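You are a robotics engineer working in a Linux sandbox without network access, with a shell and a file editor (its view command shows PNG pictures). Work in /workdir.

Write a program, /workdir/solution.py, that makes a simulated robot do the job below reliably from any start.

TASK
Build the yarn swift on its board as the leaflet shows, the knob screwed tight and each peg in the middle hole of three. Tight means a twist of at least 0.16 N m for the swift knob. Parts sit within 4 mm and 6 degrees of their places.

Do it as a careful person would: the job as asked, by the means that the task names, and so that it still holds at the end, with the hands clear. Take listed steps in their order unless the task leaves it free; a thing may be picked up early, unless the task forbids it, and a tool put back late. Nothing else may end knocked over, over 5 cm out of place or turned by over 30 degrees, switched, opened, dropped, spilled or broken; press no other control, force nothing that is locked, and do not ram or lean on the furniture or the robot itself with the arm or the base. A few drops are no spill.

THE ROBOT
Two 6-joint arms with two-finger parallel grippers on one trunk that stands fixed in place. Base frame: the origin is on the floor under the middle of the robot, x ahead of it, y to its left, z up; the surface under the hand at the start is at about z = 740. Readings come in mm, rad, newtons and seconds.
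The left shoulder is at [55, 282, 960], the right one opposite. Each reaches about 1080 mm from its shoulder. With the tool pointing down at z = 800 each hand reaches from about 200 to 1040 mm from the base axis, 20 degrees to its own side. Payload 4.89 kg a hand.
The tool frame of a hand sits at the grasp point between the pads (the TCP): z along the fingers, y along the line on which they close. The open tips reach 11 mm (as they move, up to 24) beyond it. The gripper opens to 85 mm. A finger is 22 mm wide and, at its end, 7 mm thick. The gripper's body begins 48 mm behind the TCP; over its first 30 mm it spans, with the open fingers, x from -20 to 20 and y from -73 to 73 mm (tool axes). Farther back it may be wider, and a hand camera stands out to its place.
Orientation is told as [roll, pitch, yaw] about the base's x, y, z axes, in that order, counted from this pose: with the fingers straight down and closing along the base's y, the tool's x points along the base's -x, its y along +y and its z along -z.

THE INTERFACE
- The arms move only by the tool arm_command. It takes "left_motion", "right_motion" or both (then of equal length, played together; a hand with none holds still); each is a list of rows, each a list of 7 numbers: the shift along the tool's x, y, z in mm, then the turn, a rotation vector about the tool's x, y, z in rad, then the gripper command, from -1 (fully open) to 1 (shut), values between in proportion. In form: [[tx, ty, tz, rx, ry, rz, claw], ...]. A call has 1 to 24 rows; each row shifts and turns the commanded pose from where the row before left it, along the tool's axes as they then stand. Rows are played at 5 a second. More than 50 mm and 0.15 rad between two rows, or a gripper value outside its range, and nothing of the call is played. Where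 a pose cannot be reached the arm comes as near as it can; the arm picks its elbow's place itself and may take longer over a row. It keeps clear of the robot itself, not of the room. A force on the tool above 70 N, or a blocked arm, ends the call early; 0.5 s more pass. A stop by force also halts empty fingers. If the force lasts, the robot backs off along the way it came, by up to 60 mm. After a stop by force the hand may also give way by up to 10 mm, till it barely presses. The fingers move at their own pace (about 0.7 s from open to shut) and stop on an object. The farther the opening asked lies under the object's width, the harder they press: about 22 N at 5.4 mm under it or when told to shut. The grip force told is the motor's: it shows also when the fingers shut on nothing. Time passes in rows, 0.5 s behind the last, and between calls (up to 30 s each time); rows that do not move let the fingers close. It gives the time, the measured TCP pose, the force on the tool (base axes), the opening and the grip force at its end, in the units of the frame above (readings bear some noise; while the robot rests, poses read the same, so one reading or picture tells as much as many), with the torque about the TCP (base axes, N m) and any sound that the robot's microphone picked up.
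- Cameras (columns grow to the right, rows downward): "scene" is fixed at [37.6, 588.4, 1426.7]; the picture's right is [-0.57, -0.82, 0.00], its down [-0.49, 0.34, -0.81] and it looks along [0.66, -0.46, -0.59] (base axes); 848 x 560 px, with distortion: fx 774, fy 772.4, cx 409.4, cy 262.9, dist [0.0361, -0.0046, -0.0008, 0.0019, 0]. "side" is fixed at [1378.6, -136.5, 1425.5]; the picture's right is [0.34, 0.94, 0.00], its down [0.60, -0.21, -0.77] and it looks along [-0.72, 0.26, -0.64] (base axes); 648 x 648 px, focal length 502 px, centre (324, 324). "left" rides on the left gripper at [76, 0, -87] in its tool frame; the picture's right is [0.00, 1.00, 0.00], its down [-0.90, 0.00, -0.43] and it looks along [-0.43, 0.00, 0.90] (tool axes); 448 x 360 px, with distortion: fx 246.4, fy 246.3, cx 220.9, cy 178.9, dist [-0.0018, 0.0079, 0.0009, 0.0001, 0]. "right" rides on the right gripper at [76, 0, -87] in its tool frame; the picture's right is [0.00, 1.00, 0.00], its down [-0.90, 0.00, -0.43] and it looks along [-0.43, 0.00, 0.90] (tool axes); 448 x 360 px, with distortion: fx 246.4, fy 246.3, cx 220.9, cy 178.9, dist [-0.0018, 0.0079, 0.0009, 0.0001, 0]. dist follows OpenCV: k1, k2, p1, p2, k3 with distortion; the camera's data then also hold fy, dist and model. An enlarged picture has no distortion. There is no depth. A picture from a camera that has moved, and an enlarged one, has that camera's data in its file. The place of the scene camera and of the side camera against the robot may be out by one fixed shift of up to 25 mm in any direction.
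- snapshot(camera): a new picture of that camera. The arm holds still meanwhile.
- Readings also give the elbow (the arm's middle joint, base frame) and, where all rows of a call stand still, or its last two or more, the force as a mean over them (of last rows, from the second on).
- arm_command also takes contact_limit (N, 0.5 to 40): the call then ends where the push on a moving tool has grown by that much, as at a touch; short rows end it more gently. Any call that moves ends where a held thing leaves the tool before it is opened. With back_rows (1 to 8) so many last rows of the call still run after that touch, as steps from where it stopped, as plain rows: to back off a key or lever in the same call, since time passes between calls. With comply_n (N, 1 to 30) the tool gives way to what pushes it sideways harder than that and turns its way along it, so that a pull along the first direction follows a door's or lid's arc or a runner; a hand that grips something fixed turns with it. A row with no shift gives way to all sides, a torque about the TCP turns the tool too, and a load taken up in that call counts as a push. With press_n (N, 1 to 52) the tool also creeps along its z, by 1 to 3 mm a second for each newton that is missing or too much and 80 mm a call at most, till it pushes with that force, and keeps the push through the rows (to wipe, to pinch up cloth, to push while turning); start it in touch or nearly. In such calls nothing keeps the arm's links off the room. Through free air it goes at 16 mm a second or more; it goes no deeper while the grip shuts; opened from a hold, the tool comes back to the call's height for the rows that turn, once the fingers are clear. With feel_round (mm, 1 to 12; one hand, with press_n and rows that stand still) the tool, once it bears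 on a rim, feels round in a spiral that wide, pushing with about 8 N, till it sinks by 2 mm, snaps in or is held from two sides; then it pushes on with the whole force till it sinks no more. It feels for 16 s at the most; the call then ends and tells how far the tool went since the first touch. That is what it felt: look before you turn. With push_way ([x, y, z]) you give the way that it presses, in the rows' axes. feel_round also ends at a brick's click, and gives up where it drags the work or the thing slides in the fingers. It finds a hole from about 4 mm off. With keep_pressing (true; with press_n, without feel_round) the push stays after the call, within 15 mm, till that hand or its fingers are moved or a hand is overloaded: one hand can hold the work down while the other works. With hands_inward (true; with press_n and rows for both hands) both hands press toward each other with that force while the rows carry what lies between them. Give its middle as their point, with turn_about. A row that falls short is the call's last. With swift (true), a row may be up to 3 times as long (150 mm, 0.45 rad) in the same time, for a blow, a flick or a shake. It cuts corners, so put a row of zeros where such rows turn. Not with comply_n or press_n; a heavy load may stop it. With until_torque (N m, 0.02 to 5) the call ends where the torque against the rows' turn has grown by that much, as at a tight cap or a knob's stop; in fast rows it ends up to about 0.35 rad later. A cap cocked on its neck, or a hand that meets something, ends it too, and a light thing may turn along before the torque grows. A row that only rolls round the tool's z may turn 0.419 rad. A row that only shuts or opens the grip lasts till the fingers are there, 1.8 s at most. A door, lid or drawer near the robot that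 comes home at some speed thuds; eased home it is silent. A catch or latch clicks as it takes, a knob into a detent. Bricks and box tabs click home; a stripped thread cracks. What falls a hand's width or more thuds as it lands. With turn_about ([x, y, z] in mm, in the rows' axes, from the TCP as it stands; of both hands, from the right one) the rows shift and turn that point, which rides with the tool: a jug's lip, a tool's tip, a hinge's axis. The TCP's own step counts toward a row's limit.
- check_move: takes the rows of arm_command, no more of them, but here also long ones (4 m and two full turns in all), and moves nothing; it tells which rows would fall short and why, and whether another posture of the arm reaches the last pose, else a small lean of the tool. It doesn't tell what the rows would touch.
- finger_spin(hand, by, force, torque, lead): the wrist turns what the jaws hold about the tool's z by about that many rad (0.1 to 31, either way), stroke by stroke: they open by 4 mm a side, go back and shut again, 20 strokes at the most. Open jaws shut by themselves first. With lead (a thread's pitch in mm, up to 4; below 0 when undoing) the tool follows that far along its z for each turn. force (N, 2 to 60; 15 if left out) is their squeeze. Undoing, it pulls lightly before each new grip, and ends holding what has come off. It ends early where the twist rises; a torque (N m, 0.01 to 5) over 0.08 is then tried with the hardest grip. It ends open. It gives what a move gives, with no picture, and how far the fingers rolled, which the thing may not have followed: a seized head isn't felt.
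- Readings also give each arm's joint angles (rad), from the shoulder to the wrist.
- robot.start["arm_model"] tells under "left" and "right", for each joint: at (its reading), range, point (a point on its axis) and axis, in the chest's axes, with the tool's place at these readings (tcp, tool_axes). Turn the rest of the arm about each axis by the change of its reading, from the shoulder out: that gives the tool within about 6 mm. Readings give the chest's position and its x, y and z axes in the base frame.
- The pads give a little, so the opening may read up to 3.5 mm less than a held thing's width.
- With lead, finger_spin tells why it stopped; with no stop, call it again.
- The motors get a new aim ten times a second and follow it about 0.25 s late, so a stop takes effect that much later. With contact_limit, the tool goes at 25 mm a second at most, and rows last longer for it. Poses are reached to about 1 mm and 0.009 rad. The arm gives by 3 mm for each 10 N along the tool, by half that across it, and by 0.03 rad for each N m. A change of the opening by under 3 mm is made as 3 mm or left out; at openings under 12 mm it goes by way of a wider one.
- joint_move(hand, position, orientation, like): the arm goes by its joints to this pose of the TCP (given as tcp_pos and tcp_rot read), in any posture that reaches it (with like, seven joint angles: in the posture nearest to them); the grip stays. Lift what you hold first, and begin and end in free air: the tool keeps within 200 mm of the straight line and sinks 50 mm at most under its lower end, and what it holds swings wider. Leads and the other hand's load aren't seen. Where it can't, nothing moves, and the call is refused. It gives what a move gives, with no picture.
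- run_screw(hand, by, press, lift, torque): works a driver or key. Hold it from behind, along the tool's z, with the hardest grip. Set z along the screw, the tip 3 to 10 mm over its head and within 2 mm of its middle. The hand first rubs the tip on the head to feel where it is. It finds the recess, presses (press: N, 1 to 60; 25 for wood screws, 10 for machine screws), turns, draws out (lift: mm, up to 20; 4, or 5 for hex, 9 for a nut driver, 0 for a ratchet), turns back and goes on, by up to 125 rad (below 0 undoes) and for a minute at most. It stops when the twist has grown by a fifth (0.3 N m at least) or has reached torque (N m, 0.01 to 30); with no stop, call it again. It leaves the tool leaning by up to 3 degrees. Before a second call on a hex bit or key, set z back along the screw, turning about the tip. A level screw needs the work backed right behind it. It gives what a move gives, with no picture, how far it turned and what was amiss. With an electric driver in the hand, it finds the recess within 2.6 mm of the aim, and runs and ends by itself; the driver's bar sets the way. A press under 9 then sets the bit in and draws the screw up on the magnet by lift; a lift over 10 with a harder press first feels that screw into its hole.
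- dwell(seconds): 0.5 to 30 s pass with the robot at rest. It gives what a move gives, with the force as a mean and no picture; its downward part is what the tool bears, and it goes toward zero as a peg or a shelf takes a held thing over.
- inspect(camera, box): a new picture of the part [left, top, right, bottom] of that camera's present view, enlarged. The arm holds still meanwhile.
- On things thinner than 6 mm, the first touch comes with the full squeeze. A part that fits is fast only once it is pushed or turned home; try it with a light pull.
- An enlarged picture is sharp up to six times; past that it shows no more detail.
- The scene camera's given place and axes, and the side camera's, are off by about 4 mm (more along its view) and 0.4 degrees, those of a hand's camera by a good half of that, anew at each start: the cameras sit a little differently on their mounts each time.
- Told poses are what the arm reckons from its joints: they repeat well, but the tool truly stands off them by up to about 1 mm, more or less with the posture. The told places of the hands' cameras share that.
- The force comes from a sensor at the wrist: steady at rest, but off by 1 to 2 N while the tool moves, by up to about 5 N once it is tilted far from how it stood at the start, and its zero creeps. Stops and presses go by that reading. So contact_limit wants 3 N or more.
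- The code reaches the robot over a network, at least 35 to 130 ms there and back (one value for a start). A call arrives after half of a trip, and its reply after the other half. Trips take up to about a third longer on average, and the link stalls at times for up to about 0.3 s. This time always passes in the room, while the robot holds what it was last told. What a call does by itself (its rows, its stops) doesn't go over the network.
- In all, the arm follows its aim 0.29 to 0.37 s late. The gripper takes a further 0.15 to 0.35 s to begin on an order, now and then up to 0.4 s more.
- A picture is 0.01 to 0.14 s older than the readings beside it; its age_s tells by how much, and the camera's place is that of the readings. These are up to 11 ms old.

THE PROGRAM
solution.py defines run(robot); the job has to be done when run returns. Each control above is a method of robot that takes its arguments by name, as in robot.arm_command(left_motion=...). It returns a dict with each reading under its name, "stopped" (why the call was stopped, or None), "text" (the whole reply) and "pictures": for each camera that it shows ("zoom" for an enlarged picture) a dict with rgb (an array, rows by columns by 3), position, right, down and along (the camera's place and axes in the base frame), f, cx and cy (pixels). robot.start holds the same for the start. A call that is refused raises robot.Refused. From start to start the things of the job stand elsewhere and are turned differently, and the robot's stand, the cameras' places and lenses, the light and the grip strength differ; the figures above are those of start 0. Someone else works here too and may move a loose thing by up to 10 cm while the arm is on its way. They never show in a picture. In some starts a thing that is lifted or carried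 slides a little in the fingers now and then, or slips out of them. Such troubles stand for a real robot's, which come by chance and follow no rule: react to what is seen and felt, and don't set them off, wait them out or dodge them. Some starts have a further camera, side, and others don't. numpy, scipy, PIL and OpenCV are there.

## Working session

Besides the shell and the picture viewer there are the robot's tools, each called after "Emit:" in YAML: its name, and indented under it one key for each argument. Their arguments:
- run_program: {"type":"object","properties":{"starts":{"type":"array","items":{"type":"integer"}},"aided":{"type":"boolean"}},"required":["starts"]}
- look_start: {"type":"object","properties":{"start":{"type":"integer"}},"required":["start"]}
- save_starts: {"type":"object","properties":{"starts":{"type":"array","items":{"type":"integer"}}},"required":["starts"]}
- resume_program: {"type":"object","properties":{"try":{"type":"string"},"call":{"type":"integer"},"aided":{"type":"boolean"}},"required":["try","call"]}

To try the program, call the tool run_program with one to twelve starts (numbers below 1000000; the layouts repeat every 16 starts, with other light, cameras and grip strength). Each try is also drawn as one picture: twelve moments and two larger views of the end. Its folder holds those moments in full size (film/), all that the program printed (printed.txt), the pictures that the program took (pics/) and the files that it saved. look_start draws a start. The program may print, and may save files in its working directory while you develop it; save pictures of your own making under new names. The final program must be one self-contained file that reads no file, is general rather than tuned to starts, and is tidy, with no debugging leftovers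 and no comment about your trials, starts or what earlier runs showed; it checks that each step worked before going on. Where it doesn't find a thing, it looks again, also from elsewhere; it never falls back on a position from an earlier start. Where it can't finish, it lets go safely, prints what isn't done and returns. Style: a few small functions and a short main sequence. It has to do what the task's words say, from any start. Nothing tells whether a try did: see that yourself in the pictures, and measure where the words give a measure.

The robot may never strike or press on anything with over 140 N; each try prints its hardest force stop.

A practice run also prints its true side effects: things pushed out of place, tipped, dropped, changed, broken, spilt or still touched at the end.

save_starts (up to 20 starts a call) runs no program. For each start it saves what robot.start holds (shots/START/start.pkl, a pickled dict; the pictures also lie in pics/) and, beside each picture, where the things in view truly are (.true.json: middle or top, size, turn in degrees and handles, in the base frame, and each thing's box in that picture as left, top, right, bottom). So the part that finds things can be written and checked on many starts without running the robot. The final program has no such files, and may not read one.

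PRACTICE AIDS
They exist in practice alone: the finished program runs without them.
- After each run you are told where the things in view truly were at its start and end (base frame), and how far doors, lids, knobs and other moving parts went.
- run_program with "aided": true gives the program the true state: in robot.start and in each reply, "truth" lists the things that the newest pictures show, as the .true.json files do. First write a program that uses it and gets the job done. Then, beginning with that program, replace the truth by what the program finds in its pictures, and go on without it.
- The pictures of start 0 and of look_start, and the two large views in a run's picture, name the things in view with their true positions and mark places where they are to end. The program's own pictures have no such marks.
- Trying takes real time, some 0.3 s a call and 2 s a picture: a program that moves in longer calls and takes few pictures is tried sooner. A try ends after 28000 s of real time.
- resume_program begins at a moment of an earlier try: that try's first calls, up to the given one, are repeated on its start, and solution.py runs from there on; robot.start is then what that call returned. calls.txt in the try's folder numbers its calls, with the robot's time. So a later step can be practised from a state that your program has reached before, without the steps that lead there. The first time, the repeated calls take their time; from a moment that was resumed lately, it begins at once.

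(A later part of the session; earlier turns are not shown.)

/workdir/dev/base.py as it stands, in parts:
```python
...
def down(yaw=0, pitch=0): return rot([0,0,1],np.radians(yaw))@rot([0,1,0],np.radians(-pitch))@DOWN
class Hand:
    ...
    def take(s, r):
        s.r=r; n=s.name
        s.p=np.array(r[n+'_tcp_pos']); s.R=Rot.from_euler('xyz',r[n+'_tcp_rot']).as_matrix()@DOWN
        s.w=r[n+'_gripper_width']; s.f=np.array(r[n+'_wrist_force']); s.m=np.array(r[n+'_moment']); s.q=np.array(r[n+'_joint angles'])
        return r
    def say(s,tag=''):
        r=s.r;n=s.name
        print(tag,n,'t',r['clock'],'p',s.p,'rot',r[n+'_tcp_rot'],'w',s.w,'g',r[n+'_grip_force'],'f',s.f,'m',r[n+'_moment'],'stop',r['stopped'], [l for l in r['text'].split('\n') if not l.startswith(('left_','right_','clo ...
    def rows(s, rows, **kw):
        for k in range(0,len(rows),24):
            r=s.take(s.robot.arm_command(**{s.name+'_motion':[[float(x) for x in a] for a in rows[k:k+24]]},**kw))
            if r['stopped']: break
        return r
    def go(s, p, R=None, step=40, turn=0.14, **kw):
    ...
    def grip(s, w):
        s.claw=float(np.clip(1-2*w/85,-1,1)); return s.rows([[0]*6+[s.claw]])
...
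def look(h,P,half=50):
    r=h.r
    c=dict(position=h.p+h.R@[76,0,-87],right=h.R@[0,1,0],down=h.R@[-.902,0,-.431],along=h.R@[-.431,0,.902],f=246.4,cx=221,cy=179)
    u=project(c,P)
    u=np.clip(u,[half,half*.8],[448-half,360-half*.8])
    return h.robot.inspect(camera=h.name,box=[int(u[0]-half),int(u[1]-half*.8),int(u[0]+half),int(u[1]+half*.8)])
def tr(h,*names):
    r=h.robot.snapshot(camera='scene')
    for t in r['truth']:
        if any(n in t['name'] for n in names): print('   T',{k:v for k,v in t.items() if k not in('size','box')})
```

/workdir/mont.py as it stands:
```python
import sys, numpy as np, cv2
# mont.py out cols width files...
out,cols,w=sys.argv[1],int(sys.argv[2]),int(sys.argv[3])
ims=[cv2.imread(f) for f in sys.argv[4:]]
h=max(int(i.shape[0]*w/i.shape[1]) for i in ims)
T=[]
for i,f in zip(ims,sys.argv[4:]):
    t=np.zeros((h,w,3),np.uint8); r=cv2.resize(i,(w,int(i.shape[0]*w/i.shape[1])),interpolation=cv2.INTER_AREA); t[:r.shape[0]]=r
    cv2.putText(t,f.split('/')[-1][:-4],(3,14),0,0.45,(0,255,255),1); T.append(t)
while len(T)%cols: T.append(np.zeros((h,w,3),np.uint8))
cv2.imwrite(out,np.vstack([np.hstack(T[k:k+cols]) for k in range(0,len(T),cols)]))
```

```bash
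cd /workdir; R=runs/005_start13; sed -e 's/"\(left\|right\) joints allow[^"]*"//; s/the commanded pose now lies on the row.s line, as far along as the tool got//g' $R/printed.txt | cut -c1-230 | head -48; tr '\n' ';' < $R/calls.txt | sed 's/arm_command/a/g'; python3 mont.py /tmp/a.png 4 448 $(ls $R/pics/*.png | grep -v 000_ | grep -E 'left|zoom' | tail -16)
```

```text
washer left t 9.6 p [723.4  94.2 776.5] rot [0.0, 0.0, 0.009] w 40.3 g 41.5 f [ 0.3 -0.2  0.4] m [0.02, 0.05, 0.01] stop None []
hover left t 13.1 p [705.2 -39.7 844.6] rot [-0.002, 0.0, 0.0] w 40.3 g 41.4 f [0.1 0.6 0.4] m [-0.09, 0.02, 0.01] stop None []
washer down left t 16.5 p [704.9 -40.1 826.6] rot [-0.002, 0.0, 0.0] w 40.3 g 41.0 f [-0.5 -0.3  0.4] m [0.01, 0.05, 0.01] stop stopped in row 14 (left hand): the force on the tool changed by as much as was asked;  [, "stopped in 
   T {'name': 'bearing washer', 'centre': [705.0, -40.0, 779.0], 'yaw': -32.0, 'tilt': 0, 'foot_top_z': [774.0, 784.0]}
   T {'name': 'swift base', 'centre': [705.0, -40.0, 783.0], 'yaw': -90.0, 'tilt': 0, 'foot_top_z': [752.0, 815.0]}
pale left t 27.9 p [584.4  -9.8 777.6] rot [-0.003, 0.003, -1.572] w 27.9 g 41.2 f [-0.2 -0.3 -0.7] m [0.06, 0.0, 0.02] stop None []
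lifted left t 29.0 p [585.6 -10.2 854.5] rot [-0.002, -0.002, -1.572] w 27.9 g 42.1 f [ 0.1  0.1 -1.6] m [0.02, 0.01, -0.01] stop None []
hover left t 31.2 p [704.9  -9.2 848.7] rot [0.009, 0.002, -1.564] w 27.9 g 42.3 f [-0.2  0.8 -1.5] m [-0.07, -0.01, 0.01] stop None []
   T {'name': 'pale swift arm', 'centre': [705.0, -40.0, 832.0], 'yaw': -89.0, 'tilt': 1, 'foot_top_z': [822.0, 841.0]}
pale down left t 36.4 p [705.3  -9.3 809.4] rot [-0.002, -0.003, -1.573] w 27.9 g 41.7 f [-1.1  1.5  5.7] m [-0.14, 0.08, -0.01] stop None []
   T {'name': 'bearing washer', 'centre': [705.0, -40.0, 779.0], 'yaw': -32.0, 'tilt': 0, 'foot_top_z': [774.0, 784.0]}
   T {'name': 'pale swift arm', 'centre': [705.0, -40.0, 793.0], 'yaw': -90.0, 'tilt': 0, 'foot_top_z': [784.0, 802.0]}
   T {'name': 'swift base', 'centre': [705.0, -40.0, 783.0], 'yaw': -90.0, 'tilt': 0, 'foot_top_z': [752.0, 815.0]}
dark left t 45.0 p [524.7 -10.6 778.4] rot [0.0, -0.002, -1.569] w 27.9 g 41.9 f [1.  0.4 0.4] m [-0.12, 0.1, 0.03] stop None []
hover left t 51.8 p [674.2 -40.5 848.3] rot [0.005, 0.005, -0.005] w 27.9 g 41.4 f [-0.1  0.  -0.9] m [0.0, 0.03, 0.0] stop None []
   T {'name': 'dark swift arm', 'centre': [703.0, -41.0, 831.0], 'yaw': 0.0, 'tilt': 1, 'foot_top_z': [820.0, 842.0]}
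dark down left t 56.5 p [675.1 -40.1 819. ] rot [-0.002, -0.007, 0.005] w 27.9 g 42.0 f [-0.4  0.6  1.8] m [-0.05, -0.08, 0.01] stop stopped in row 20 (left hand): the force on the tool changed by as much as was asked;  [, "stoppe
   T {'name': 'bearing washer', 'centre': [705.0, -40.0, 779.0], 'yaw': -32.0, 'tilt': 0, 'foot_top_z': [774.0, 784.0]}
   T {'name': 'pale swift arm', 'centre': [705.0, -40.0, 793.0], 'yaw': -90.0, 'tilt': 0, 'foot_top_z': [784.0, 802.0]}
   T {'name': 'dark swift arm', 'centre': [705.0, -40.0, 793.0], 'yaw': 0.0, 'tilt': 0, 'foot_top_z': [784.0, 802.0]}
   T {'name': 'swift base', 'centre': [705.0, -40.0, 783.0], 'yaw': -90.0, 'tilt': 0, 'foot_top_z': [752.0, 815.0]}
knob right t 71.5 p [ 807.2 -180.1  784. ] rot [0.002, 0.0, -0.002] w 31.3 g 41.1 f [ 0.3 -0.5  1. ] m [0.1, 0.06, 0.02] stop None []
hover right t 75.4 p [705.2 -39.7 853.1] rot [0.0, 0.0, -0.002] w 31.3 g 41.5 f [-0.4 -0.6 -0.7] m [0.08, -0.07, 0.03] stop None []
knob down right t 77.6 p [705.1 -39.8 841.2] rot [0.002, 0.0, -0.002] w 31.3 g 41.4 f [ 0.  -0.1 -1.2] m [0.01, 0.01, 0.01] stop stopped in row 8 (right hand): the force on the tool changed by as much as was asked;  [, "stopped in
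   T {'name': 'swift knob', 'centre': [705.0, -39.0, 827.0], 'yaw': -34.0, 'tilt': 0, 'foot_top_z': [811.0, 843.0]}
spin right t 145.3 p [705. -40. 840.] rot [0.0, -0.002, -2.269] w 45.6 g 0.0 f [-0.3  0.2  0.2] m [-0.03, -0.04, 0.0] stop None ['fingers rolled: 17.977', 'strokes: 7']
   T {'name': 'pale swift arm', 'centre': [705.0, -39.0, 793.0], 'yaw': -90.0, 'tilt': 0, 'foot_top_z': [784.0, 802.0]}
   T {'name': 'dark swift arm', 'centre': [705.0, -40.0, 793.0], 'yaw': 0.0, 'tilt': 0, 'foot_top_z': [784.0, 802.0]}
   T {'name': 'swift knob', 'centre': [705.0, -40.0, 823.0], 'yaw': 16.0, 'tilt': 0, 'foot_top_z': [807.0, 839.0]}
   T {'name': 'swift base', 'centre': [705.0, -40.0, 783.0], 'yaw': -90.0, 'tilt': 0, 'foot_top_z': [752.0, 815.0]}
spin right t 211.7 p [705.1 -39.4 838.4] rot [0.004, 0.0, -2.269] w 45.6 g 0.1 f [ 0.  -0.7  0.2] m [0.09, 0.02, 0.0] stop None ['fingers rolled: 15.708', 'strokes: 6']
   T {'name': 'pale swift arm', 'centre': [705.0, -39.0, 793.0], 'yaw': -91.0, 'tilt': 0, 'foot_top_z': [784.0, 802.0]}
   T {'name': 'dark swift arm', 'centre': [705.0, -39.0, 793.0], 'yaw': -1.0, 'tilt': 0, 'foot_top_z': [784.0, 802.0]}
   T {'name': 'swift knob', 'centre': [705.0, -39.0, 820.0], 'yaw': -164.0, 'tilt': 0, 'foot_top_z': [804.0, 836.0]}
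   T {'name': 'swift base', 'centre': [705.0, -39.0, 783.0], 'yaw': -91.0, 'tilt': 0, 'foot_top_z': [752.0, 815.0]}
spin right t 286.0 p [703.7 -39.6 837.6] rot [-0.008, -0.004, 0.609] w 46.0 g 0.0 f [-0.9  0.   0. ] m [0.0, -0.12, -0.01] stop the twist at the wrist rose to the torque asked for ['fingers rolled: 9.634', 'strokes: 8', 'stopped: 
   T {'name': 'pale swift arm', 'centre': [704.0, -39.0, 793.0], 'yaw': 13.0, 'tilt': 0, 'foot_top_z': [784.0, 802.0]}
   T {'name': 'dark swift arm', 'centre': [704.0, -39.0, 793.0], 'yaw': 103.0, 'tilt': 0, 'foot_top_z': [784.0, 802.0]}
   T {'name': 'swift knob', 'centre': [703.0, -39.0, 819.0], 'yaw': -70.0, 'tilt': 0, 'foot_top_z': [803.0, 835.0]}
   T {'name': 'swift base', 'centre': [703.0, -39.0, 783.0], 'yaw': 4.0, 'tilt': 0, 'foot_top_z': [752.0, 815.0]}
1 1.3 s a;2 3.0 s a;3 5.3 s a;4 6.3 s a;5 7.4 s a;6 9.6 s a;7 10.7 s a;8 12.2 s a;9 13.1 s a;10 13.1 s inspect;11 16.5 s a;12 16.5 s inspect;13 18.0 s a;14 19.1 s a;15 19.2 s snapshot;16 22.3 s a;17 23.6 s a;18 24.9 s a;19 25.8 s a;20 27.9 s a;21 29.0 s a;22 30.3 s a;23 31.2 s a;24 31.2 s snapshot;25 31.3 s snapshot;26 36.4 s a;27 36.5 s inspect;28 38.5 s a;29 39.5 s a;30 39.6 s snapshot;31 41.3 s a;32 42.6 s a;33 43.5 s a;34 45.0 s a;35 46.3 s a;36 49.4 s a;37 50.9 s a;38 51.8 s a;39 51.9 s snapshot;40 52.0 s snapshot;41 56.5 s a;42 56.6 s inspect;43 58.1 s a;44 59.4 s a;45 59.4 s snapshot;46 62.3 s a;47 65.2 s a;48 66.7 s a;49 67.8 s a;50 67.8 s inspect;51 69.0 s a;52 69.8 s a;53 71.5 s a;54 72.8 s a;55 74.5 s a;56 75.4 s a;57 75.5 s inspect;58 77.6 s a;59 77.7 s inspect;60 77.8 s snapshot;61 145.3 s finger_spin;62 145.3 s snapshot;63 145.4 s inspect;64 211.7 s finger_spin;65 211.8 s snapshot;66 211.9 s inspect;67 286.0 s finger_spin;68 286.1 s snapshot;69 286.1 s inspect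;
```

View /tmp/a.png

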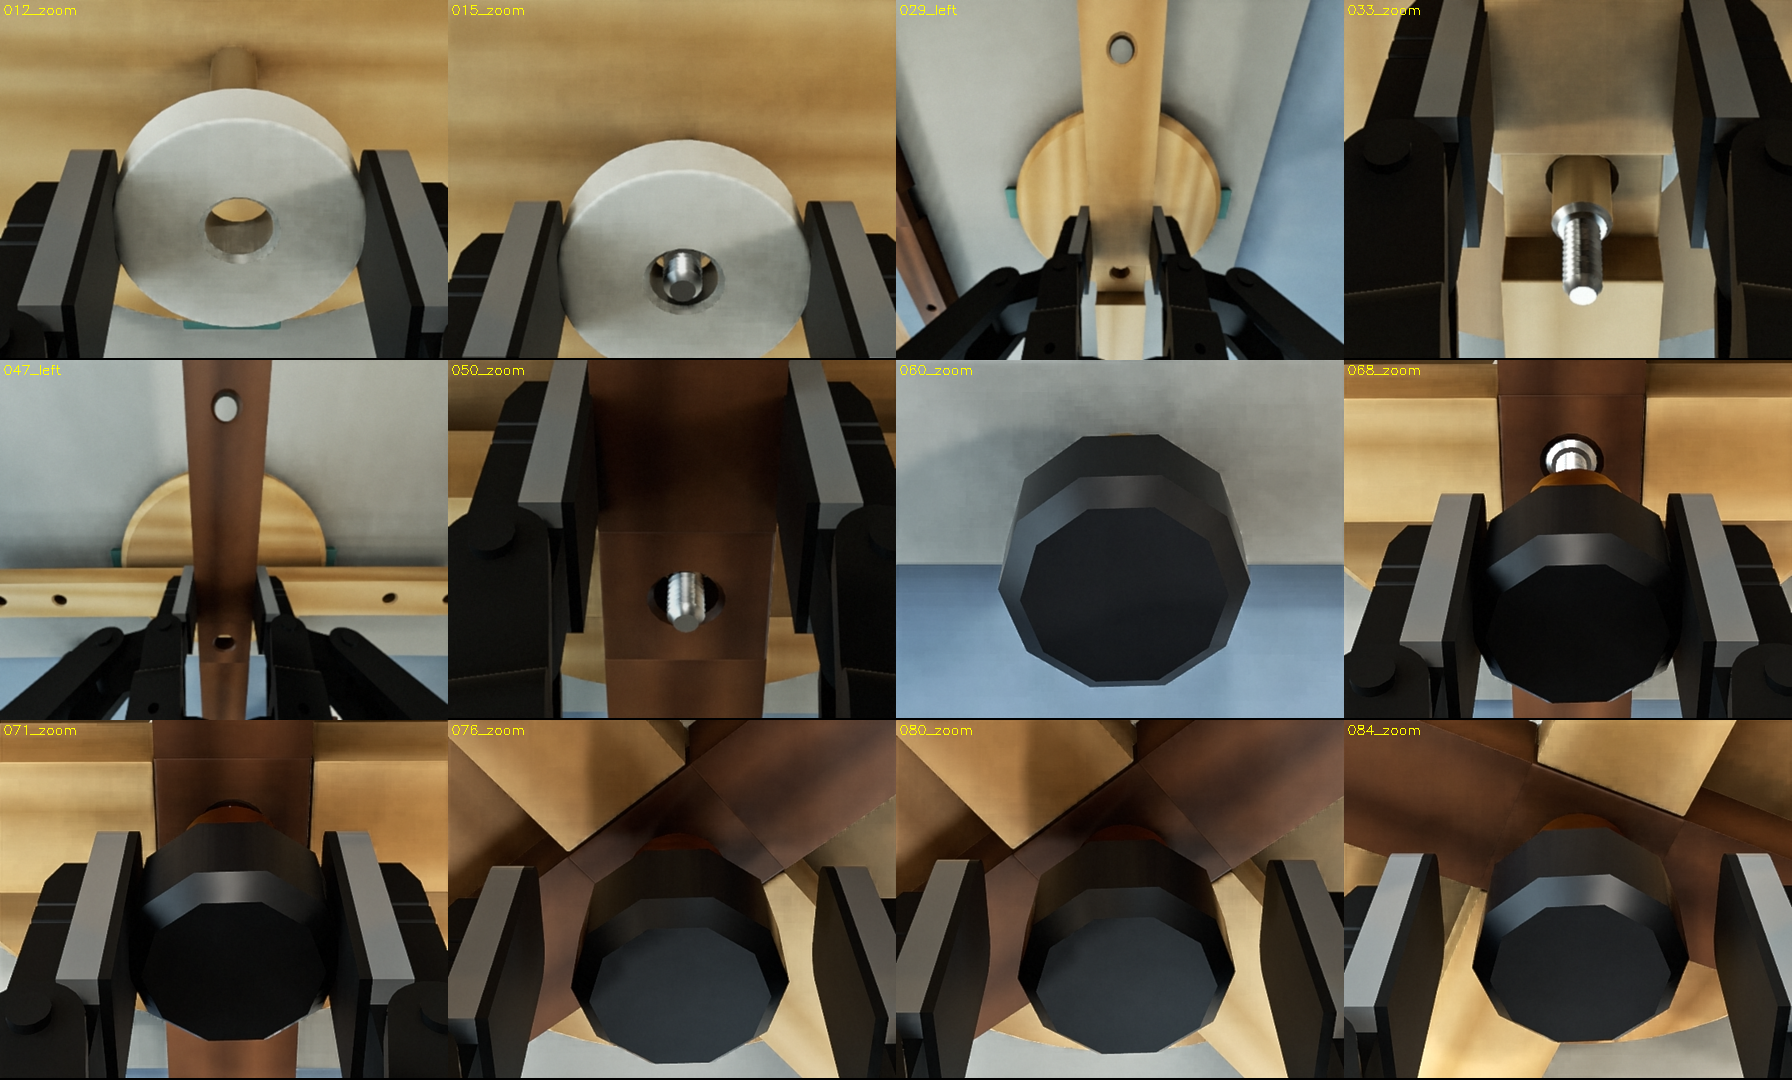

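```bash
cd /workdir; python3 - <<'EOF'
s=open('dev/base.py').read()
s=s.replace("""'stop',r['stopped'], [l for l in r['text'].split('\\n') if not l.startswith(('left_','right_','clock','chest'))])""","""'q7',s.q[6], [l[:110] for l in r['text'].split('\\n') if not l.startswith(('left_','right_','clock','chest','left j','right j'))])""")
s=s.replace("print('   T',{k:v for k,v in t.items() if k not in('size','box')})","print('  T',t['name'][-9:],*t['centre'],'yaw',t['yaw'],'tilt',t['tilt'],end=';')\n    print()")
open('dev/base.py','w').write(s)
EOF
cat > dev/e3.py <<'EOF'
def run(robot):
    L,H=Hand(robot,'left'),Hand(robot,'right')
    H.say('start'); t=time.time()
    def roll(a,**kw):
        n=int(np.ceil(abs(a)/kw.pop('per',0.4)))
        return H.rows([[0,0,0,0,0,a/n,H.claw]]*n,**kw)
    H.claw=1
    roll(2.4,press_n=4,until_torque=0.1); H.say('first'); tr(H,'knob','base')
    for k in range(10):
        H.grip(42); roll(-8*0.6283); H.grip(0); H.say('regrip')
        r=roll(8*0.6283,press_n=4,until_torque=0.1); H.say('turn'); tr(H,'knob','base','dark'); print(time.time()-t)
        if r['stopped']: break
    H.grip(42); roll(-3*0.6283); H.grip(0); H.say('regrip')
    H.rows([[0]*6+[1]]*4,press_n=20); H.say('press')
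    for k in range(10):
        roll(0.1,per=0.03,press_n=20); H.say('tight'); tr(H,'knob','base','dark')
        if abs(H.m[2])>0.3: break
EOF
cat dev/base.py dev/e3.py > solution.py
```

```text
(no output)
```

Emit:
resume_program:
  try: "runs/005_start13"
  call: 58
  aided: true

```text
start 13: the program ran to its end; ended at 183 s after 61 calls; force stops 0; side effects: swift upper is still touched; swift knob is still touched; picture: runs/006_start13/film.png
truly, at the start (base frame, mm): bearing washer middle [724.0, 94.0, 757.0], turned -38.0 degrees; pale swift arm middle [585.0, -40.0, 761.0], turned -90.0 degrees; dark swift arm middle [525.0, -40.0, 761.0], turned -90.0 degrees; swift peg middle [635.0, 230.0, 797.0], turned -90.0 degrees; swift peg middle [705.0, 230.0, 797.0], turned -90.0 degrees; swift peg middle [635.0, -310.0, 797.0], turned -90.0 degrees; swift peg middle [705.0, -310.0, 797.0], turned -90.0 degrees; swift knob middle [807.0, -180.0, 768.0], turned -34.0 degrees; swift board middle [655.0, -40.0, 755.0], turned -90.0 degrees; swift base middle [705.0, -40.0, 783.0], turned -90.0 degrees; orange t-shirt middle [631.0, 578.0, 772.0], its own corners (two of the hem, then the upper outer ends) [[636.0, 499.0, 741.0], [627.0, 571.0, 741.0], [729.0, 627.0, 741.0], [554.0, 523.0, 741.0]], the middle of its top edge [653.0, 662.0, 745.0], 20% lying open; leaflet middle [1029.0, 217.0, 873.0], turned -103.0 degrees
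truly, at the end (base frame, mm): bearing washer middle [706.0, -39.0, 779.0], turned -118.0 degrees; pale swift arm middle [706.0, -39.0, 793.0], turned 178.0 degrees; dark swift arm middle [706.0, -39.0, 793.0], turned -94.0 degrees; swift peg middle [635.0, 230.0, 797.0], turned -90.0 degrees; swift peg middle [705.0, 230.0, 797.0], turned -90.0 degrees; swift peg middle [635.0, -310.0, 797.0], turned -90.0 degrees; swift peg middle [705.0, -310.0, 797.0], turned -90.0 degrees; swift knob middle [706.0, -39.0, 819.0], turned 5.0 degrees; swift base middle [706.0, -39.0, 783.0], turned -90.0 degrees; swift board middle [655.0, -40.0, 755.0], turned -90.0 degrees; orange t-shirt middle [631.0, 578.0, 772.0], its own corners (two of the hem, then the upper outer ends) [[636.0, 499.0, 741.0], [627.0, 571.0, 741.0], [729.0, 627.0, 741.0], [554.0, 523.0, 741.0]], the middle of its top edge [653.0, 662.0, 745.0], 20% lying open; leaflet middle [1029.0, 217.0, 873.0], turned -103.0 degrees
9 825.8] rot [0.0, -0.004, 0.892] w 31.5 g 42.0 f [-5.3 -3.4 20.3] m [0.04, 0.08, 0.03] q7 -0.539 []
  T swift arm 706.0 -39.0 793.0 yaw -55.0 tilt 0;  T wift knob 705.0 -39.0 819.0 yaw 51.0 tilt 0;  T wift base 705.0 -39.0 783.0 yaw -90.0 tilt 0;
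tight right t 171.5 p [705.6 -38.9 825.8] rot [0.0, -0.004, 0.789] w 31.5 g 42.0 f [-4.6 -2.7 18.7] m [-0.04, 0.09, 0.07] q7 -0.436 []
  T swift arm 706.0 -39.0 793.0 yaw -56.0 tilt 0;  T wift knob 705.0 -39.0 819.0 yaw 45.0 tilt 0;  T wift base 705.0 -39.0 783.0 yaw -90.0 tilt 0;
tight right t 173.1 p [705.8 -38.9 825.8] rot [0.002, -0.002, 0.689] w 31.5 g 42.4 f [-5.6 -3.2 20.4] m [0.0, 0.01, 0.03] q7 -0.337 []
  T swift arm 706.0 -39.0 793.0 yaw -60.0 tilt 0;  T wift knob 706.0 -39.0 819.0 yaw 39.0 tilt 0;  T wift base 706.0 -39.0 783.0 yaw -90.0 tilt 0;
tight right t 174.8 p [705.8 -38.9 825.7] rot [0.0, -0.005, 0.586] w 31.5 g 41.5 f [-0.4 -1.3 18.5] m [-0.06, 0.16, -0.03] q7 -0.234 []
  T swift arm 706.0 -39.0 793.0 yaw -66.0 tilt 0;  T wift knob 706.0 -39.0 819.0 yaw 33.0 tilt 0;  T wift base 706.0 -39.0 783.0 yaw -90.0 tilt 0;
tight right t 176.4 p [705.8 -38.9 825.7] rot [0.0, -0.006, 0.489] w 31.5 g 42.2 f [-2.1 -2.1 21.9] m [0.0, 0.19, 0.06] q7 -0.136 []
  T swift arm 706.0 -39.0 793.0 yaw -71.0 tilt 0;  T wift knob 706.0 -39.0 819.0 yaw 28.0 tilt 0;  T wift base 706.0 -39.0 783.0 yaw -90.0 tilt 0;
tight right t 178.0 p [705.9 -38.9 825.7] rot [0.0, -0.005, 0.389] w 31.5 g 41.7 f [-1.3 -1.3 19.4] m [-0.05, 0.22, 0.06] q7 -0.037 []
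  T swift arm 706.0 -39.0 793.0 yaw -77.0 tilt 0;  T wift knob 706.0 -39.0 819.0 yaw 22.0 tilt 0;  T wift base 706.0 -39.0 783.0 yaw -90.0 tilt 0;
tight right t 179.6 p [705.9 -39.  826.2] rot [0.0, -0.004, 0.293] w 31.5 g 42.1 f [-2.8 -2.4 20.1] m [0.09, -0.08, 0.07] q7 0.059 []
  T swift arm 706.0 -39.0 793.0 yaw -82.0 tilt 0;  T wift knob 706.0 -39.0 819.0 yaw 16.0 tilt 0;  T wift base 706.0 -39.0 783.0 yaw -90.0 tilt 0;
tight right t 181.2 p [705.9 -39.  826.2] rot [0.0, -0.004, 0.194] w 31.5 g 41.8 f [-2.8 -1.5 19.7] m [0.01, -0.06, 0.07] q7 0.161 []
  T swift arm 706.0 -39.0 793.0 yaw -88.0 tilt 0;  T wift knob 706.0 -39.0 819.0 yaw 11.0 tilt 0;  T wift base 706.0 -39.0 783.0 yaw -90.0 tilt 0;
tight right t 182.7 p [705.9 -39.  826.2] rot [0.0, -0.003, 0.094] w 31.5 g 41.8 f [-2.6 -1.7 19. ] m [-0.03, -0.03, 0.08] q7 0.258 []
  T swift arm 706.0 -39.0 793.0 yaw -94.0 tilt 0;  T wift knob 706.0 -39.0 819.0 yaw 5.0 tilt 0;  T wift base 706.0 -39.0 783.0 yaw -90.0 tilt 0;
```

```bash
cd /workdir; ls runs; cat $(ls -d runs/* | tail -1)/printed.txt | cut -c1-250
```

```text
002_start1
004_start13
005_start13
006_start13
start right t 77.6 p [705.1 -39.8 841.1] rot [0.002, 0.0, -0.001] w 31.3 g 41.7 f [ 0.  -0.1 -1.2] m [0.01, 0.01, 0.01] q7 0.354 ['stopped in row 8 (right hand): the force on the tool changed by as much as was asked; the commanded pose now l']
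first right t 80.2 p [704.9 -39.6 840.7] rot [0.0, 0.002, -2.398] w 31.3 g 42.1 f [-0.6 -0.5  2.8] m [0.06, 0.0, 0.03] q7 2.751 []
  T wift knob 705.0 -39.0 825.0 yaw -172.0 tilt 0;  T wift base 705.0 -39.0 783.0 yaw -90.0 tilt 0;
regrip right t 86.4 p [705.2 -39.4 839.1] rot [0.002, 0.003, 2.629] w 31.5 g 41.6 f [ 0.1 -0.3  0.7] m [-0.03, 0.04, -0.04] q7 -2.274 []
turn right t 92.6 p [705.2 -39.2 838.1] rot [0.002, 0.001, -2.403] w 31.5 g 41.7 f [ 0.  -0.8  3.2] m [0.1, 0.01, 0.02] q7 2.758 []
  T swift arm 705.0 -39.0 793.0 yaw 0.0 tilt 0;  T wift knob 705.0 -39.0 824.0 yaw -100.0 tilt 0;  T wift base 705.0 -39.0 783.0 yaw -90.0 tilt 0;
32.42275905609131
regrip right t 99.2 p [705.1 -39.5 837.1] rot [0.0, -0.001, 2.627] w 31.5 g 42.0 f [0.3 0.6 0.8] m [0.03, -0.04, -0.02] q7 -2.274 []
turn right t 105.0 p [705.1 -39.2 836.3] rot [0.002, 0.001, -2.4] w 31.5 g 41.4 f [ 0.1 -0.7  4.9] m [0.08, 0.13, 0.02] q7 2.752 []
  T swift arm 705.0 -39.0 793.0 yaw 0.0 tilt 0;  T wift knob 705.0 -39.0 823.0 yaw -28.0 tilt 0;  T wift base 705.0 -39.0 783.0 yaw -90.0 tilt 0;
56.43568563461304
regrip right t 112.1 p [705.3 -39.4 834.4] rot [0.0, 0.002, 2.628] w 31.5 g 42.1 f [-0.7 -1.5  0.2] m [0.15, -0.06, 0.0] q7 -2.276 []
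turn right t 117.5 p [705.2 -39.6 833.8] rot [0.0, 0.003, -2.402] w 31.5 g 41.4 f [-1.6 -0.9  4.6] m [-0.03, -0.04, 0.04] q7 2.754 []
  T swift arm 705.0 -39.0 793.0 yaw 0.0 tilt 0;  T wift knob 705.0 -39.0 822.0 yaw 44.0 tilt 0;  T wift base 705.0 -39.0 783.0 yaw -90.0 tilt 0;
79.83743834495544
regrip right t 124.6 p [705.4 -39.1 832.1] rot [-0.002, 0.0, 2.629] w 31.5 g 42.1 f [0.  0.2 0.9] m [0.02, -0.04, -0.02] q7 -2.276 []
turn right t 129.9 p [705.3 -39.3 831.4] rot [0.0, 0.0, -2.398] w 31.5 g 41.4 f [-0.5 -1.   3.8] m [0.12, -0.05, 0.01] q7 2.751 []
  T swift arm 705.0 -39.0 793.0 yaw 0.0 tilt 0;  T wift knob 705.0 -39.0 822.0 yaw 116.0 tilt 0;  T wift base 705.0 -39.0 783.0 yaw -90.0 tilt 0;
104.51996088027954
regrip right t 135.9 p [705.5 -39.4 830.4] rot [-0.004, 0.003, 2.628] w 31.3 g 42.3 f [ 0.  -0.4  0.9] m [-0.01, 0.02, 0.02] q7 -2.276 []
turn right t 139.4 p [705.4 -39.1 829.7] rot [-0.002, 0.001, -2.402] w 31.3 g 41.8 f [-0.7 -0.6  3.4] m [0.34, 0.04, 0.02] q7 2.754 []
  T swift arm 705.0 -39.0 793.0 yaw 0.0 tilt 0;  T wift knob 705.0 -39.0 821.0 yaw -173.0 tilt 0;  T wift base 705.0 -39.0 783.0 yaw -90.0 tilt 0;
122.08241081237793
regrip right t 146.0 p [705.6 -39.4 828.4] rot [-0.002, 0.001, 2.63] w 31.3 g 41.7 f [-0.3  0.3  0.3] m [-0.05, -0.06, -0.03] q7 -2.278 []
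turn right t 150.9 p [705.5 -39.1 827.6] rot [-0.002, 0.002, -2.402] w 31.3 g 42.3 f [-0.2  0.2  2.4] m [0.23, 0.03, 0.02] q7 2.754 []
  T swift arm 705.0 -39.0 793.0 yaw 0.0 tilt 0;  T wift knob 705.0 -39.0 820.0 yaw -101.0 tilt 0;  T wift base 705.0 -39.0 783.0 yaw -90.0 tilt 0;
142.95184564590454
regrip right t 157.5 p [705.4 -39.3 826.2] rot [-0.002, 0.001, 2.63] w 31.5 g 41.7 f [0.2 0.  0.7] m [-0.06, 0.01, 0.02] q7 -2.278 []
turn right t 160.8 p [705.2 -39.1 825.7] rot [0.0, 0.002, -0.807] w 31.5 g 42.4 f [-0.1 -0.8  0.9] m [0.11, -0.01, -0.13] q7 1.159 ['stopped in row 10 (right hand): the torque grew by the amount asked; the commanded pose is now the measured on']
  T swift arm 705.0 -39.0 793.0 yaw -55.0 tilt 0;  T wift knob 705.0 -39.0 819.0 yaw 62.0 tilt 0;  T wift base 705.0 -39.0 783.0 yaw -90.0 tilt 0;
163.51379418373108
regrip right t 165.3 p [705.3 -39.  825.9] rot [0.002, 0.0, 1.091] w 31.5 g 41.2 f [ 0.1 -0.4  0.9] m [0.01, -0.03, -0.01] q7 -0.738 []
press right t 166.8 p [705.4 -39.  825.8] rot [0.0, -0.001, 1.091] w 31.5 g 41.8 f [-4.3 -3.  18.7] m [-0.01, 0.14, -0.01] q7 -0.738 []
tight right t 168.3 p [705.5 -39.  825.8] rot [0.0, -0.002, 0.99] w 31.5 g 41.7 f [-5.  -3.5 20.4] m [0.06, 0.15, 0.02] q7 -0.635 []
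  T swift arm 706.0 -39.0 793.0 yaw -55.0 tilt 0;  T wift knob 705.0 -39.0 819.0 yaw 56.0 tilt 0;  T wift base 705.0 -39.0 783.0 yaw -90.0 tilt 0;
tight right t 169.9 p [705.6 -38.9 825.8] rot [0.0, -0.004, 0.892] w 31.5 g 42.0 f [-5.3 -3.4 20.3] m [0.04, 0.08, 0.03] q7 -0.539 []
  T swift arm 706.0 -39.0 793.0 yaw -55.0 tilt 0;  T wift knob 705.0 -39.0 819.0 yaw 51.0 tilt 0;  T wift base 705.0 -39.0 783.0 yaw -90.0 tilt 0;
tight right t 171.5 p [705.6 -38.9 825.8] rot [0.0, -0.004, 0.789] w 31.5 g 42.0 f [-4.6 -2.7 18.7] m [-0.04, 0.09, 0.07] q7 -0.436 []
  T swift arm 706.0 -39.0 793.0 yaw -56.0 tilt 0;  T wift knob 705.0 -39.0 819.0 yaw 45.0 tilt 0;  T wift base 705.0 -39.0 783.0 yaw -90.0 tilt 0;
tight right t 173.1 p [705.8 -38.9 825.8] rot [0.002, -0.002, 0.689] w 31.5 g 42.4 f [-5.6 -3.2 20.4] m [0.0, 0.01, 0.03] q7 -0.337 []
  T swift arm 706.0 -39.0 793.0 yaw -60.0 tilt 0;  T wift knob 706.0 -39.0 819.0 yaw 39.0 tilt 0;  T wift base 706.0 -39.0 783.0 yaw -90.0 tilt 0;
tight right t 174.8 p [705.8 -38.9 825.7] rot [0.0, -0.005, 0.586] w 31.5 g 41.5 f [-0.4 -1.3 18.5] m [-0.06, 0.16, -0.03] q7 -0.234 []
  T swift arm 706.0 -39.0 793.0 yaw -66.0 tilt 0;  T wift knob 706.0 -39.0 819.0 yaw 33.0 tilt 0;  T wift base 706.0 -39.0 783.0 yaw -90.0 tilt 0;
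tight right t 176.4 p [705.8 -38.9 825.7] rot [0.0, -0.006, 0.489] w 31.5 g 42.2 f [-2.1 -2.1 21.9] m [0.0, 0.19, 0.06] q7 -0.136 []
  T swift arm 706.0 -39.0 793.0 yaw -71.0 tilt 0;  T wift knob 706.0 -39.0 819.0 yaw 28.0 tilt 0;  T wift base 706.0 -39.0 783.0 yaw -90.0 tilt 0;
tight right t 178.0 p [705.9 -38.9 825.7] rot [0.0, -0.005, 0.389] w 31.5 g 41.7 f [-1.3 -1.3 19.4] m [-0.05, 0.22, 0.06] q7 -0.037 []
  T swift arm 706.0 -39.0 793.0 yaw -77.0 tilt 0;  T wift knob 706.0 -39.0 819.0 yaw 22.0 tilt 0;  T wift base 706.0 -39.0 783.0 yaw -90.0 tilt 0;
tight right t 179.6 p [705.9 -39.  826.2] rot [0.0, -0.004, 0.293] w 31.5 g 42.1 f [-2.8 -2.4 20.1] m [0.09, -0.08, 0.07] q7 0.059 []
  T swift arm 706.0 -39.0 793.0 yaw -82.0 tilt 0;  T wift knob 706.0 -39.0 819.0 yaw 16.0 tilt 0;  T wift base 706.0 -39.0 783.0 yaw -90.0 tilt 0;
tight right t 181.2 p [705.9 -39.  826.2] rot [0.0, -0.004, 0.194] w 31.5 g 41.8 f [-2.8 -1.5 19.7] m [0.01, -0.06, 0.07] q7 0.161 []
  T swift arm 706.0 -39.0 793.0 yaw -88.0 tilt 0;  T wift knob 706.0 -39.0 819.0 yaw 11.0 tilt 0;  T wift base 706.0 -39.0 783.0 yaw -90.0 tilt 0;
tight right t 182.7 p [705.9 -39.  826.2] rot [0.0, -0.003, 0.094] w 31.5 g 41.8 f [-2.6 -1.7 19. ] m [-0.03, -0.03, 0.08] q7 0.258 []
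  T swift arm 706.0 -39.0 793.0 yaw -94.0 tilt 0;  T wift knob 706.0 -39.0 819.0 yaw 5.0 tilt 0;  T wift base 706.0 -39.0 783.0 yaw -90.0 tilt 0;
```

```bash
cd /workdir; head -3 runs/006_start13/calls.txt; tail -1 runs/006_start13/calls.txt; cat > dev/e4.py <<'EOF'
def run(robot):
    L,H=Hand(robot,'left'),Hand(robot,'right')
    H.say('start'); t=time.time()
    def roll(a,dz=0,**kw):
        n=int(np.ceil(abs(a)/kw.pop('per',0.4)))
        return H.rows([[0,0,dz/n,0,0,a/n,H.claw]]*n,**kw)
    H.grip(42); roll(-8*0.6283); H.go([705,-39.5,834]); H.grip(0); H.say('regrip')
    roll(5*0.6283,dz=0.5); H.say('turn'); tr(H,'knob','base','dark')
    H.grip(42); roll(-5*0.6283); H.go([705,-39.5,833.5]); H.grip(0); H.say('regrip')
    H.rows([[0,0,1.5,0,0,0,1]]*4); H.say('press')
    for k in range(30):
        roll(0.15,per=0.075); H.say('tight'); tr(H,'knob','base','dark')
        if abs(H.m[2])>0.3: break
    print(time.time()-t)
    H.take(robot.dwell(seconds=1)); H.say('dwell')
    for k in range(8):
        roll(-0.04,per=0.04); H.say('undo'); tr(H,'knob','base','dark')
    for k in range(12):
        roll(0.06,per=0.06); H.say('tight'); tr(H,'knob','base','dark')
        if abs(H.m[2])>0.3: break
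    H.rows([[0,0,-1.5,0,0,0,1]]*4); H.say('unpress')
    H.grip(50); H.go([705,-40,920]); H.go([600,-300,1000],down()); tr(H,'knob','base','dark','pale')
    L.go([705,230,900],down()); L.grip(40); L.go([705,230,835],down()); L.go([705,230,835],down()); L.grip(0); L.say('peg')
    L.go([705,230,845],step=2); L.say('pull'); L.go([705,230,900]); L.say('up'); look(L,[705,230,850],70)
    L.go([705,110,900],down()); L.go([705,110,889],down()); L.say('hover'); look(L,[705,110,820],70)
    for k in range(12):
        L.go(L.p+[0,0,-2.2],step=1); L.say('down')
        if L.f[2]>3: tr(L,'peg','base','pale')
        if L.f[2]>10: break
    look(L,[705,110,810],70)
    L.grip(40); L.go([705,110,940]); tr(L,'peg','base','pale')
EOF
cat dev/base.py dev/e4.py > solution.py
```

```text
1 1.3 s arm_command
2 3.0 s arm_command
3 5.3 s arm_command
119 182.8 s snapshot
```

Emit:
resume_program:
  try: "runs/005_start13"
  call: 64
  aided: true

```text
start 13: the program ran to its end; ended at 307 s after 119 calls; force stops 0; side effects: none; picture: runs/007_start13/film.png
truly, at the start (base frame, mm): bearing washer middle [724.0, 94.0, 757.0], turned -38.0 degrees; pale swift arm middle [585.0, -40.0, 761.0], turned -90.0 degrees; dark swift arm middle [525.0, -40.0, 761.0], turned -90.0 degrees; swift peg middle [635.0, 230.0, 797.0], turned -90.0 degrees; swift peg middle [705.0, 230.0, 797.0], turned -90.0 degrees; swift peg middle [635.0, -310.0, 797.0], turned -90.0 degrees; swift peg middle [705.0, -310.0, 797.0], turned -90.0 degrees; swift knob middle [807.0, -180.0, 768.0], turned -34.0 degrees; swift board middle [655.0, -40.0, 755.0], turned -90.0 degrees; swift base middle [705.0, -40.0, 783.0], turned -90.0 degrees; orange t-shirt middle [631.0,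 578.0, 772.0], its own corners (two of the hem, then the upper outer ends) [[636.0, 499.0, 741.0], [627.0, 571.0, 741.0], [729.0, 627.0, 741.0], [554.0, 523.0, 741.0]], the middle of its top edge [653.0, 662.0, 745.0], 20% lying open; leaflet middle [1029.0, 217.0, 873.0], turned -103.0 degrees
truly, at the end (base frame, mm): bearing washer middle [705.0, -40.0, 779.0], turned -37.0 degrees; pale swift arm middle [705.0, -39.0, 793.0], turned -95.0 degrees; dark swift arm middle [705.0, -40.0, 793.0], turned -5.0 degrees; swift peg middle [635.0, 230.0, 797.0], turned -90.0 degrees; swift peg middle [791.0, 110.0, 760.0], turned 24.0 degrees; swift peg middle [635.0, -310.0, 797.0], turned -90.0 degrees; swift peg middle [705.0, -310.0, 797.0], turned -90.0 degrees; swift knob middle [705.0, -39.0, 819.0], turned -169.0 degrees; swift base middle [705.0, -39.0, 783.0], turned -95.0 degrees; swift board middle [655.0, -40.0, 755.0], turned -90.0 degrees; leaflet middle [1029.0, 217.0, 873.0], turned -103.0 degrees; yellow tea towel middle [863.0, -542.0, 748.0], its own corners [[711.0, -497.0, 741.0], [713.0, -628.0, 741.0], [758.0, -587.0, 745.0], [924.0, -434.0, 741.0]], 35% lying open
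97.4 p [705.  111.1 875.3] rot [-0.002, 0.005, 0.004] w 17.6 g 41.7 f [-0.4 -0.6  2.4] m [0.07, -0.02, 0.01] q7 0.26 []
down left t 298.6 p [705.7 111.  874.6] rot [-0.002, 0.004, 0.004] w 17.6 g 42.1 f [-0.4 -0.4  5.6] m [0.11, -0.02, 0.01] q7 0.26 []
  T swift arm 705.0 -39.0 794.0 yaw -94.0 tilt 4;  T swift peg 635.0 230.0 797.0 yaw -90.0 tilt 0;  T swift peg 705.0 111.0 837.0 yaw -90.0 tilt 1;  T swift peg 635.0 -310.0 797.0 yaw -90.0 tilt 0;  T swift peg 705.0 -310.0 797.0 yaw -90.0 tilt 0;  T wift base 705.0 -39.0 784.0 yaw -94.0 tilt 0;
down left t 300.1 p [705.4 110.9 874.2] rot [0.0, 0.002, 0.003] w 17.6 g 42.1 f [-0.1  0.5  7.4] m [0.13, 0.0, 0.01] q7 0.262 []
  T swift arm 705.0 -39.0 794.0 yaw -94.0 tilt 4;  T swift peg 635.0 230.0 797.0 yaw -90.0 tilt 0;  T swift peg 705.0 111.0 836.0 yaw -90.0 tilt 0;  T swift peg 635.0 -310.0 797.0 yaw -90.0 tilt 0;  T swift peg 705.0 -310.0 797.0 yaw -90.0 tilt 0;  T wift base 705.0 -39.0 784.0 yaw -94.0 tilt 0;
down left t 301.4 p [705.6 111.8 872. ] rot [0.004, 0.002, 0.004] w 17.6 g 42.0 f [0.2 1.7 8.1] m [0.22, 0.04, 0.02] q7 0.262 []
  T swift arm 705.0 -37.0 796.0 yaw -94.0 tilt 6;  T swift peg 635.0 230.0 797.0 yaw -90.0 tilt 0;  T swift peg 705.0 112.0 834.0 yaw -90.0 tilt 0;  T swift peg 635.0 -310.0 797.0 yaw -90.0 tilt 0;  T swift peg 705.0 -310.0 797.0 yaw -90.0 tilt 0;  T wift base 705.0 -38.0 786.0 yaw -95.0 tilt 2;
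down left t 302.8 p [705.7 111.6 869.8] rot [0.007, 0.002, 0.003] w 17.6 g 41.7 f [0.  2.7 8.2] m [0.26, 0.04, 0.01] q7 0.262 []
  T swift arm 705.0 -36.0 799.0 yaw -94.0 tilt 7;  T swift peg 635.0 230.0 797.0 yaw -90.0 tilt 0;  T swift peg 705.0 112.0 832.0 yaw -90.0 tilt 0;  T swift peg 635.0 -310.0 797.0 yaw -90.0 tilt 0;  T swift peg 705.0 -310.0 797.0 yaw -90.0 tilt 0;  T wift base 705.0 -37.0 788.0 yaw -95.0 tilt 4;
down left t 304.2 p [705.8 112.1 867.7] rot [0.007, 0.002, 0.003] w 17.6 g 41.5 f [0.1 3.  8.3] m [0.22, 0.06, 0.0] q7 0.262 []
  T swift arm 704.0 -35.0 801.0 yaw -95.0 tilt 9;  T swift peg 635.0 230.0 797.0 yaw -90.0 tilt 0;  T swift peg 706.0 113.0 830.0 yaw -90.0 tilt 1;  T swift peg 635.0 -310.0 797.0 yaw -90.0 tilt 0;  T wift base 704.0 -36.0 791.0 yaw -95.0 tilt 5;
  T swift arm 705.0 -39.0 793.0 yaw -95.0 tilt 0;  T swift peg 635.0 230.0 797.0 yaw -90.0 tilt 0;  T swift peg 791.0 110.0 760.0 yaw 24.0 tilt 89;  T swift peg 635.0 -310.0 797.0 yaw -90.0 tilt 0;  T swift peg 705.0 -310.0 797.0 yaw -90.0 tilt 0;  T wift base 705.0 -39.0 783.0 yaw -95.0 tilt 0;
```

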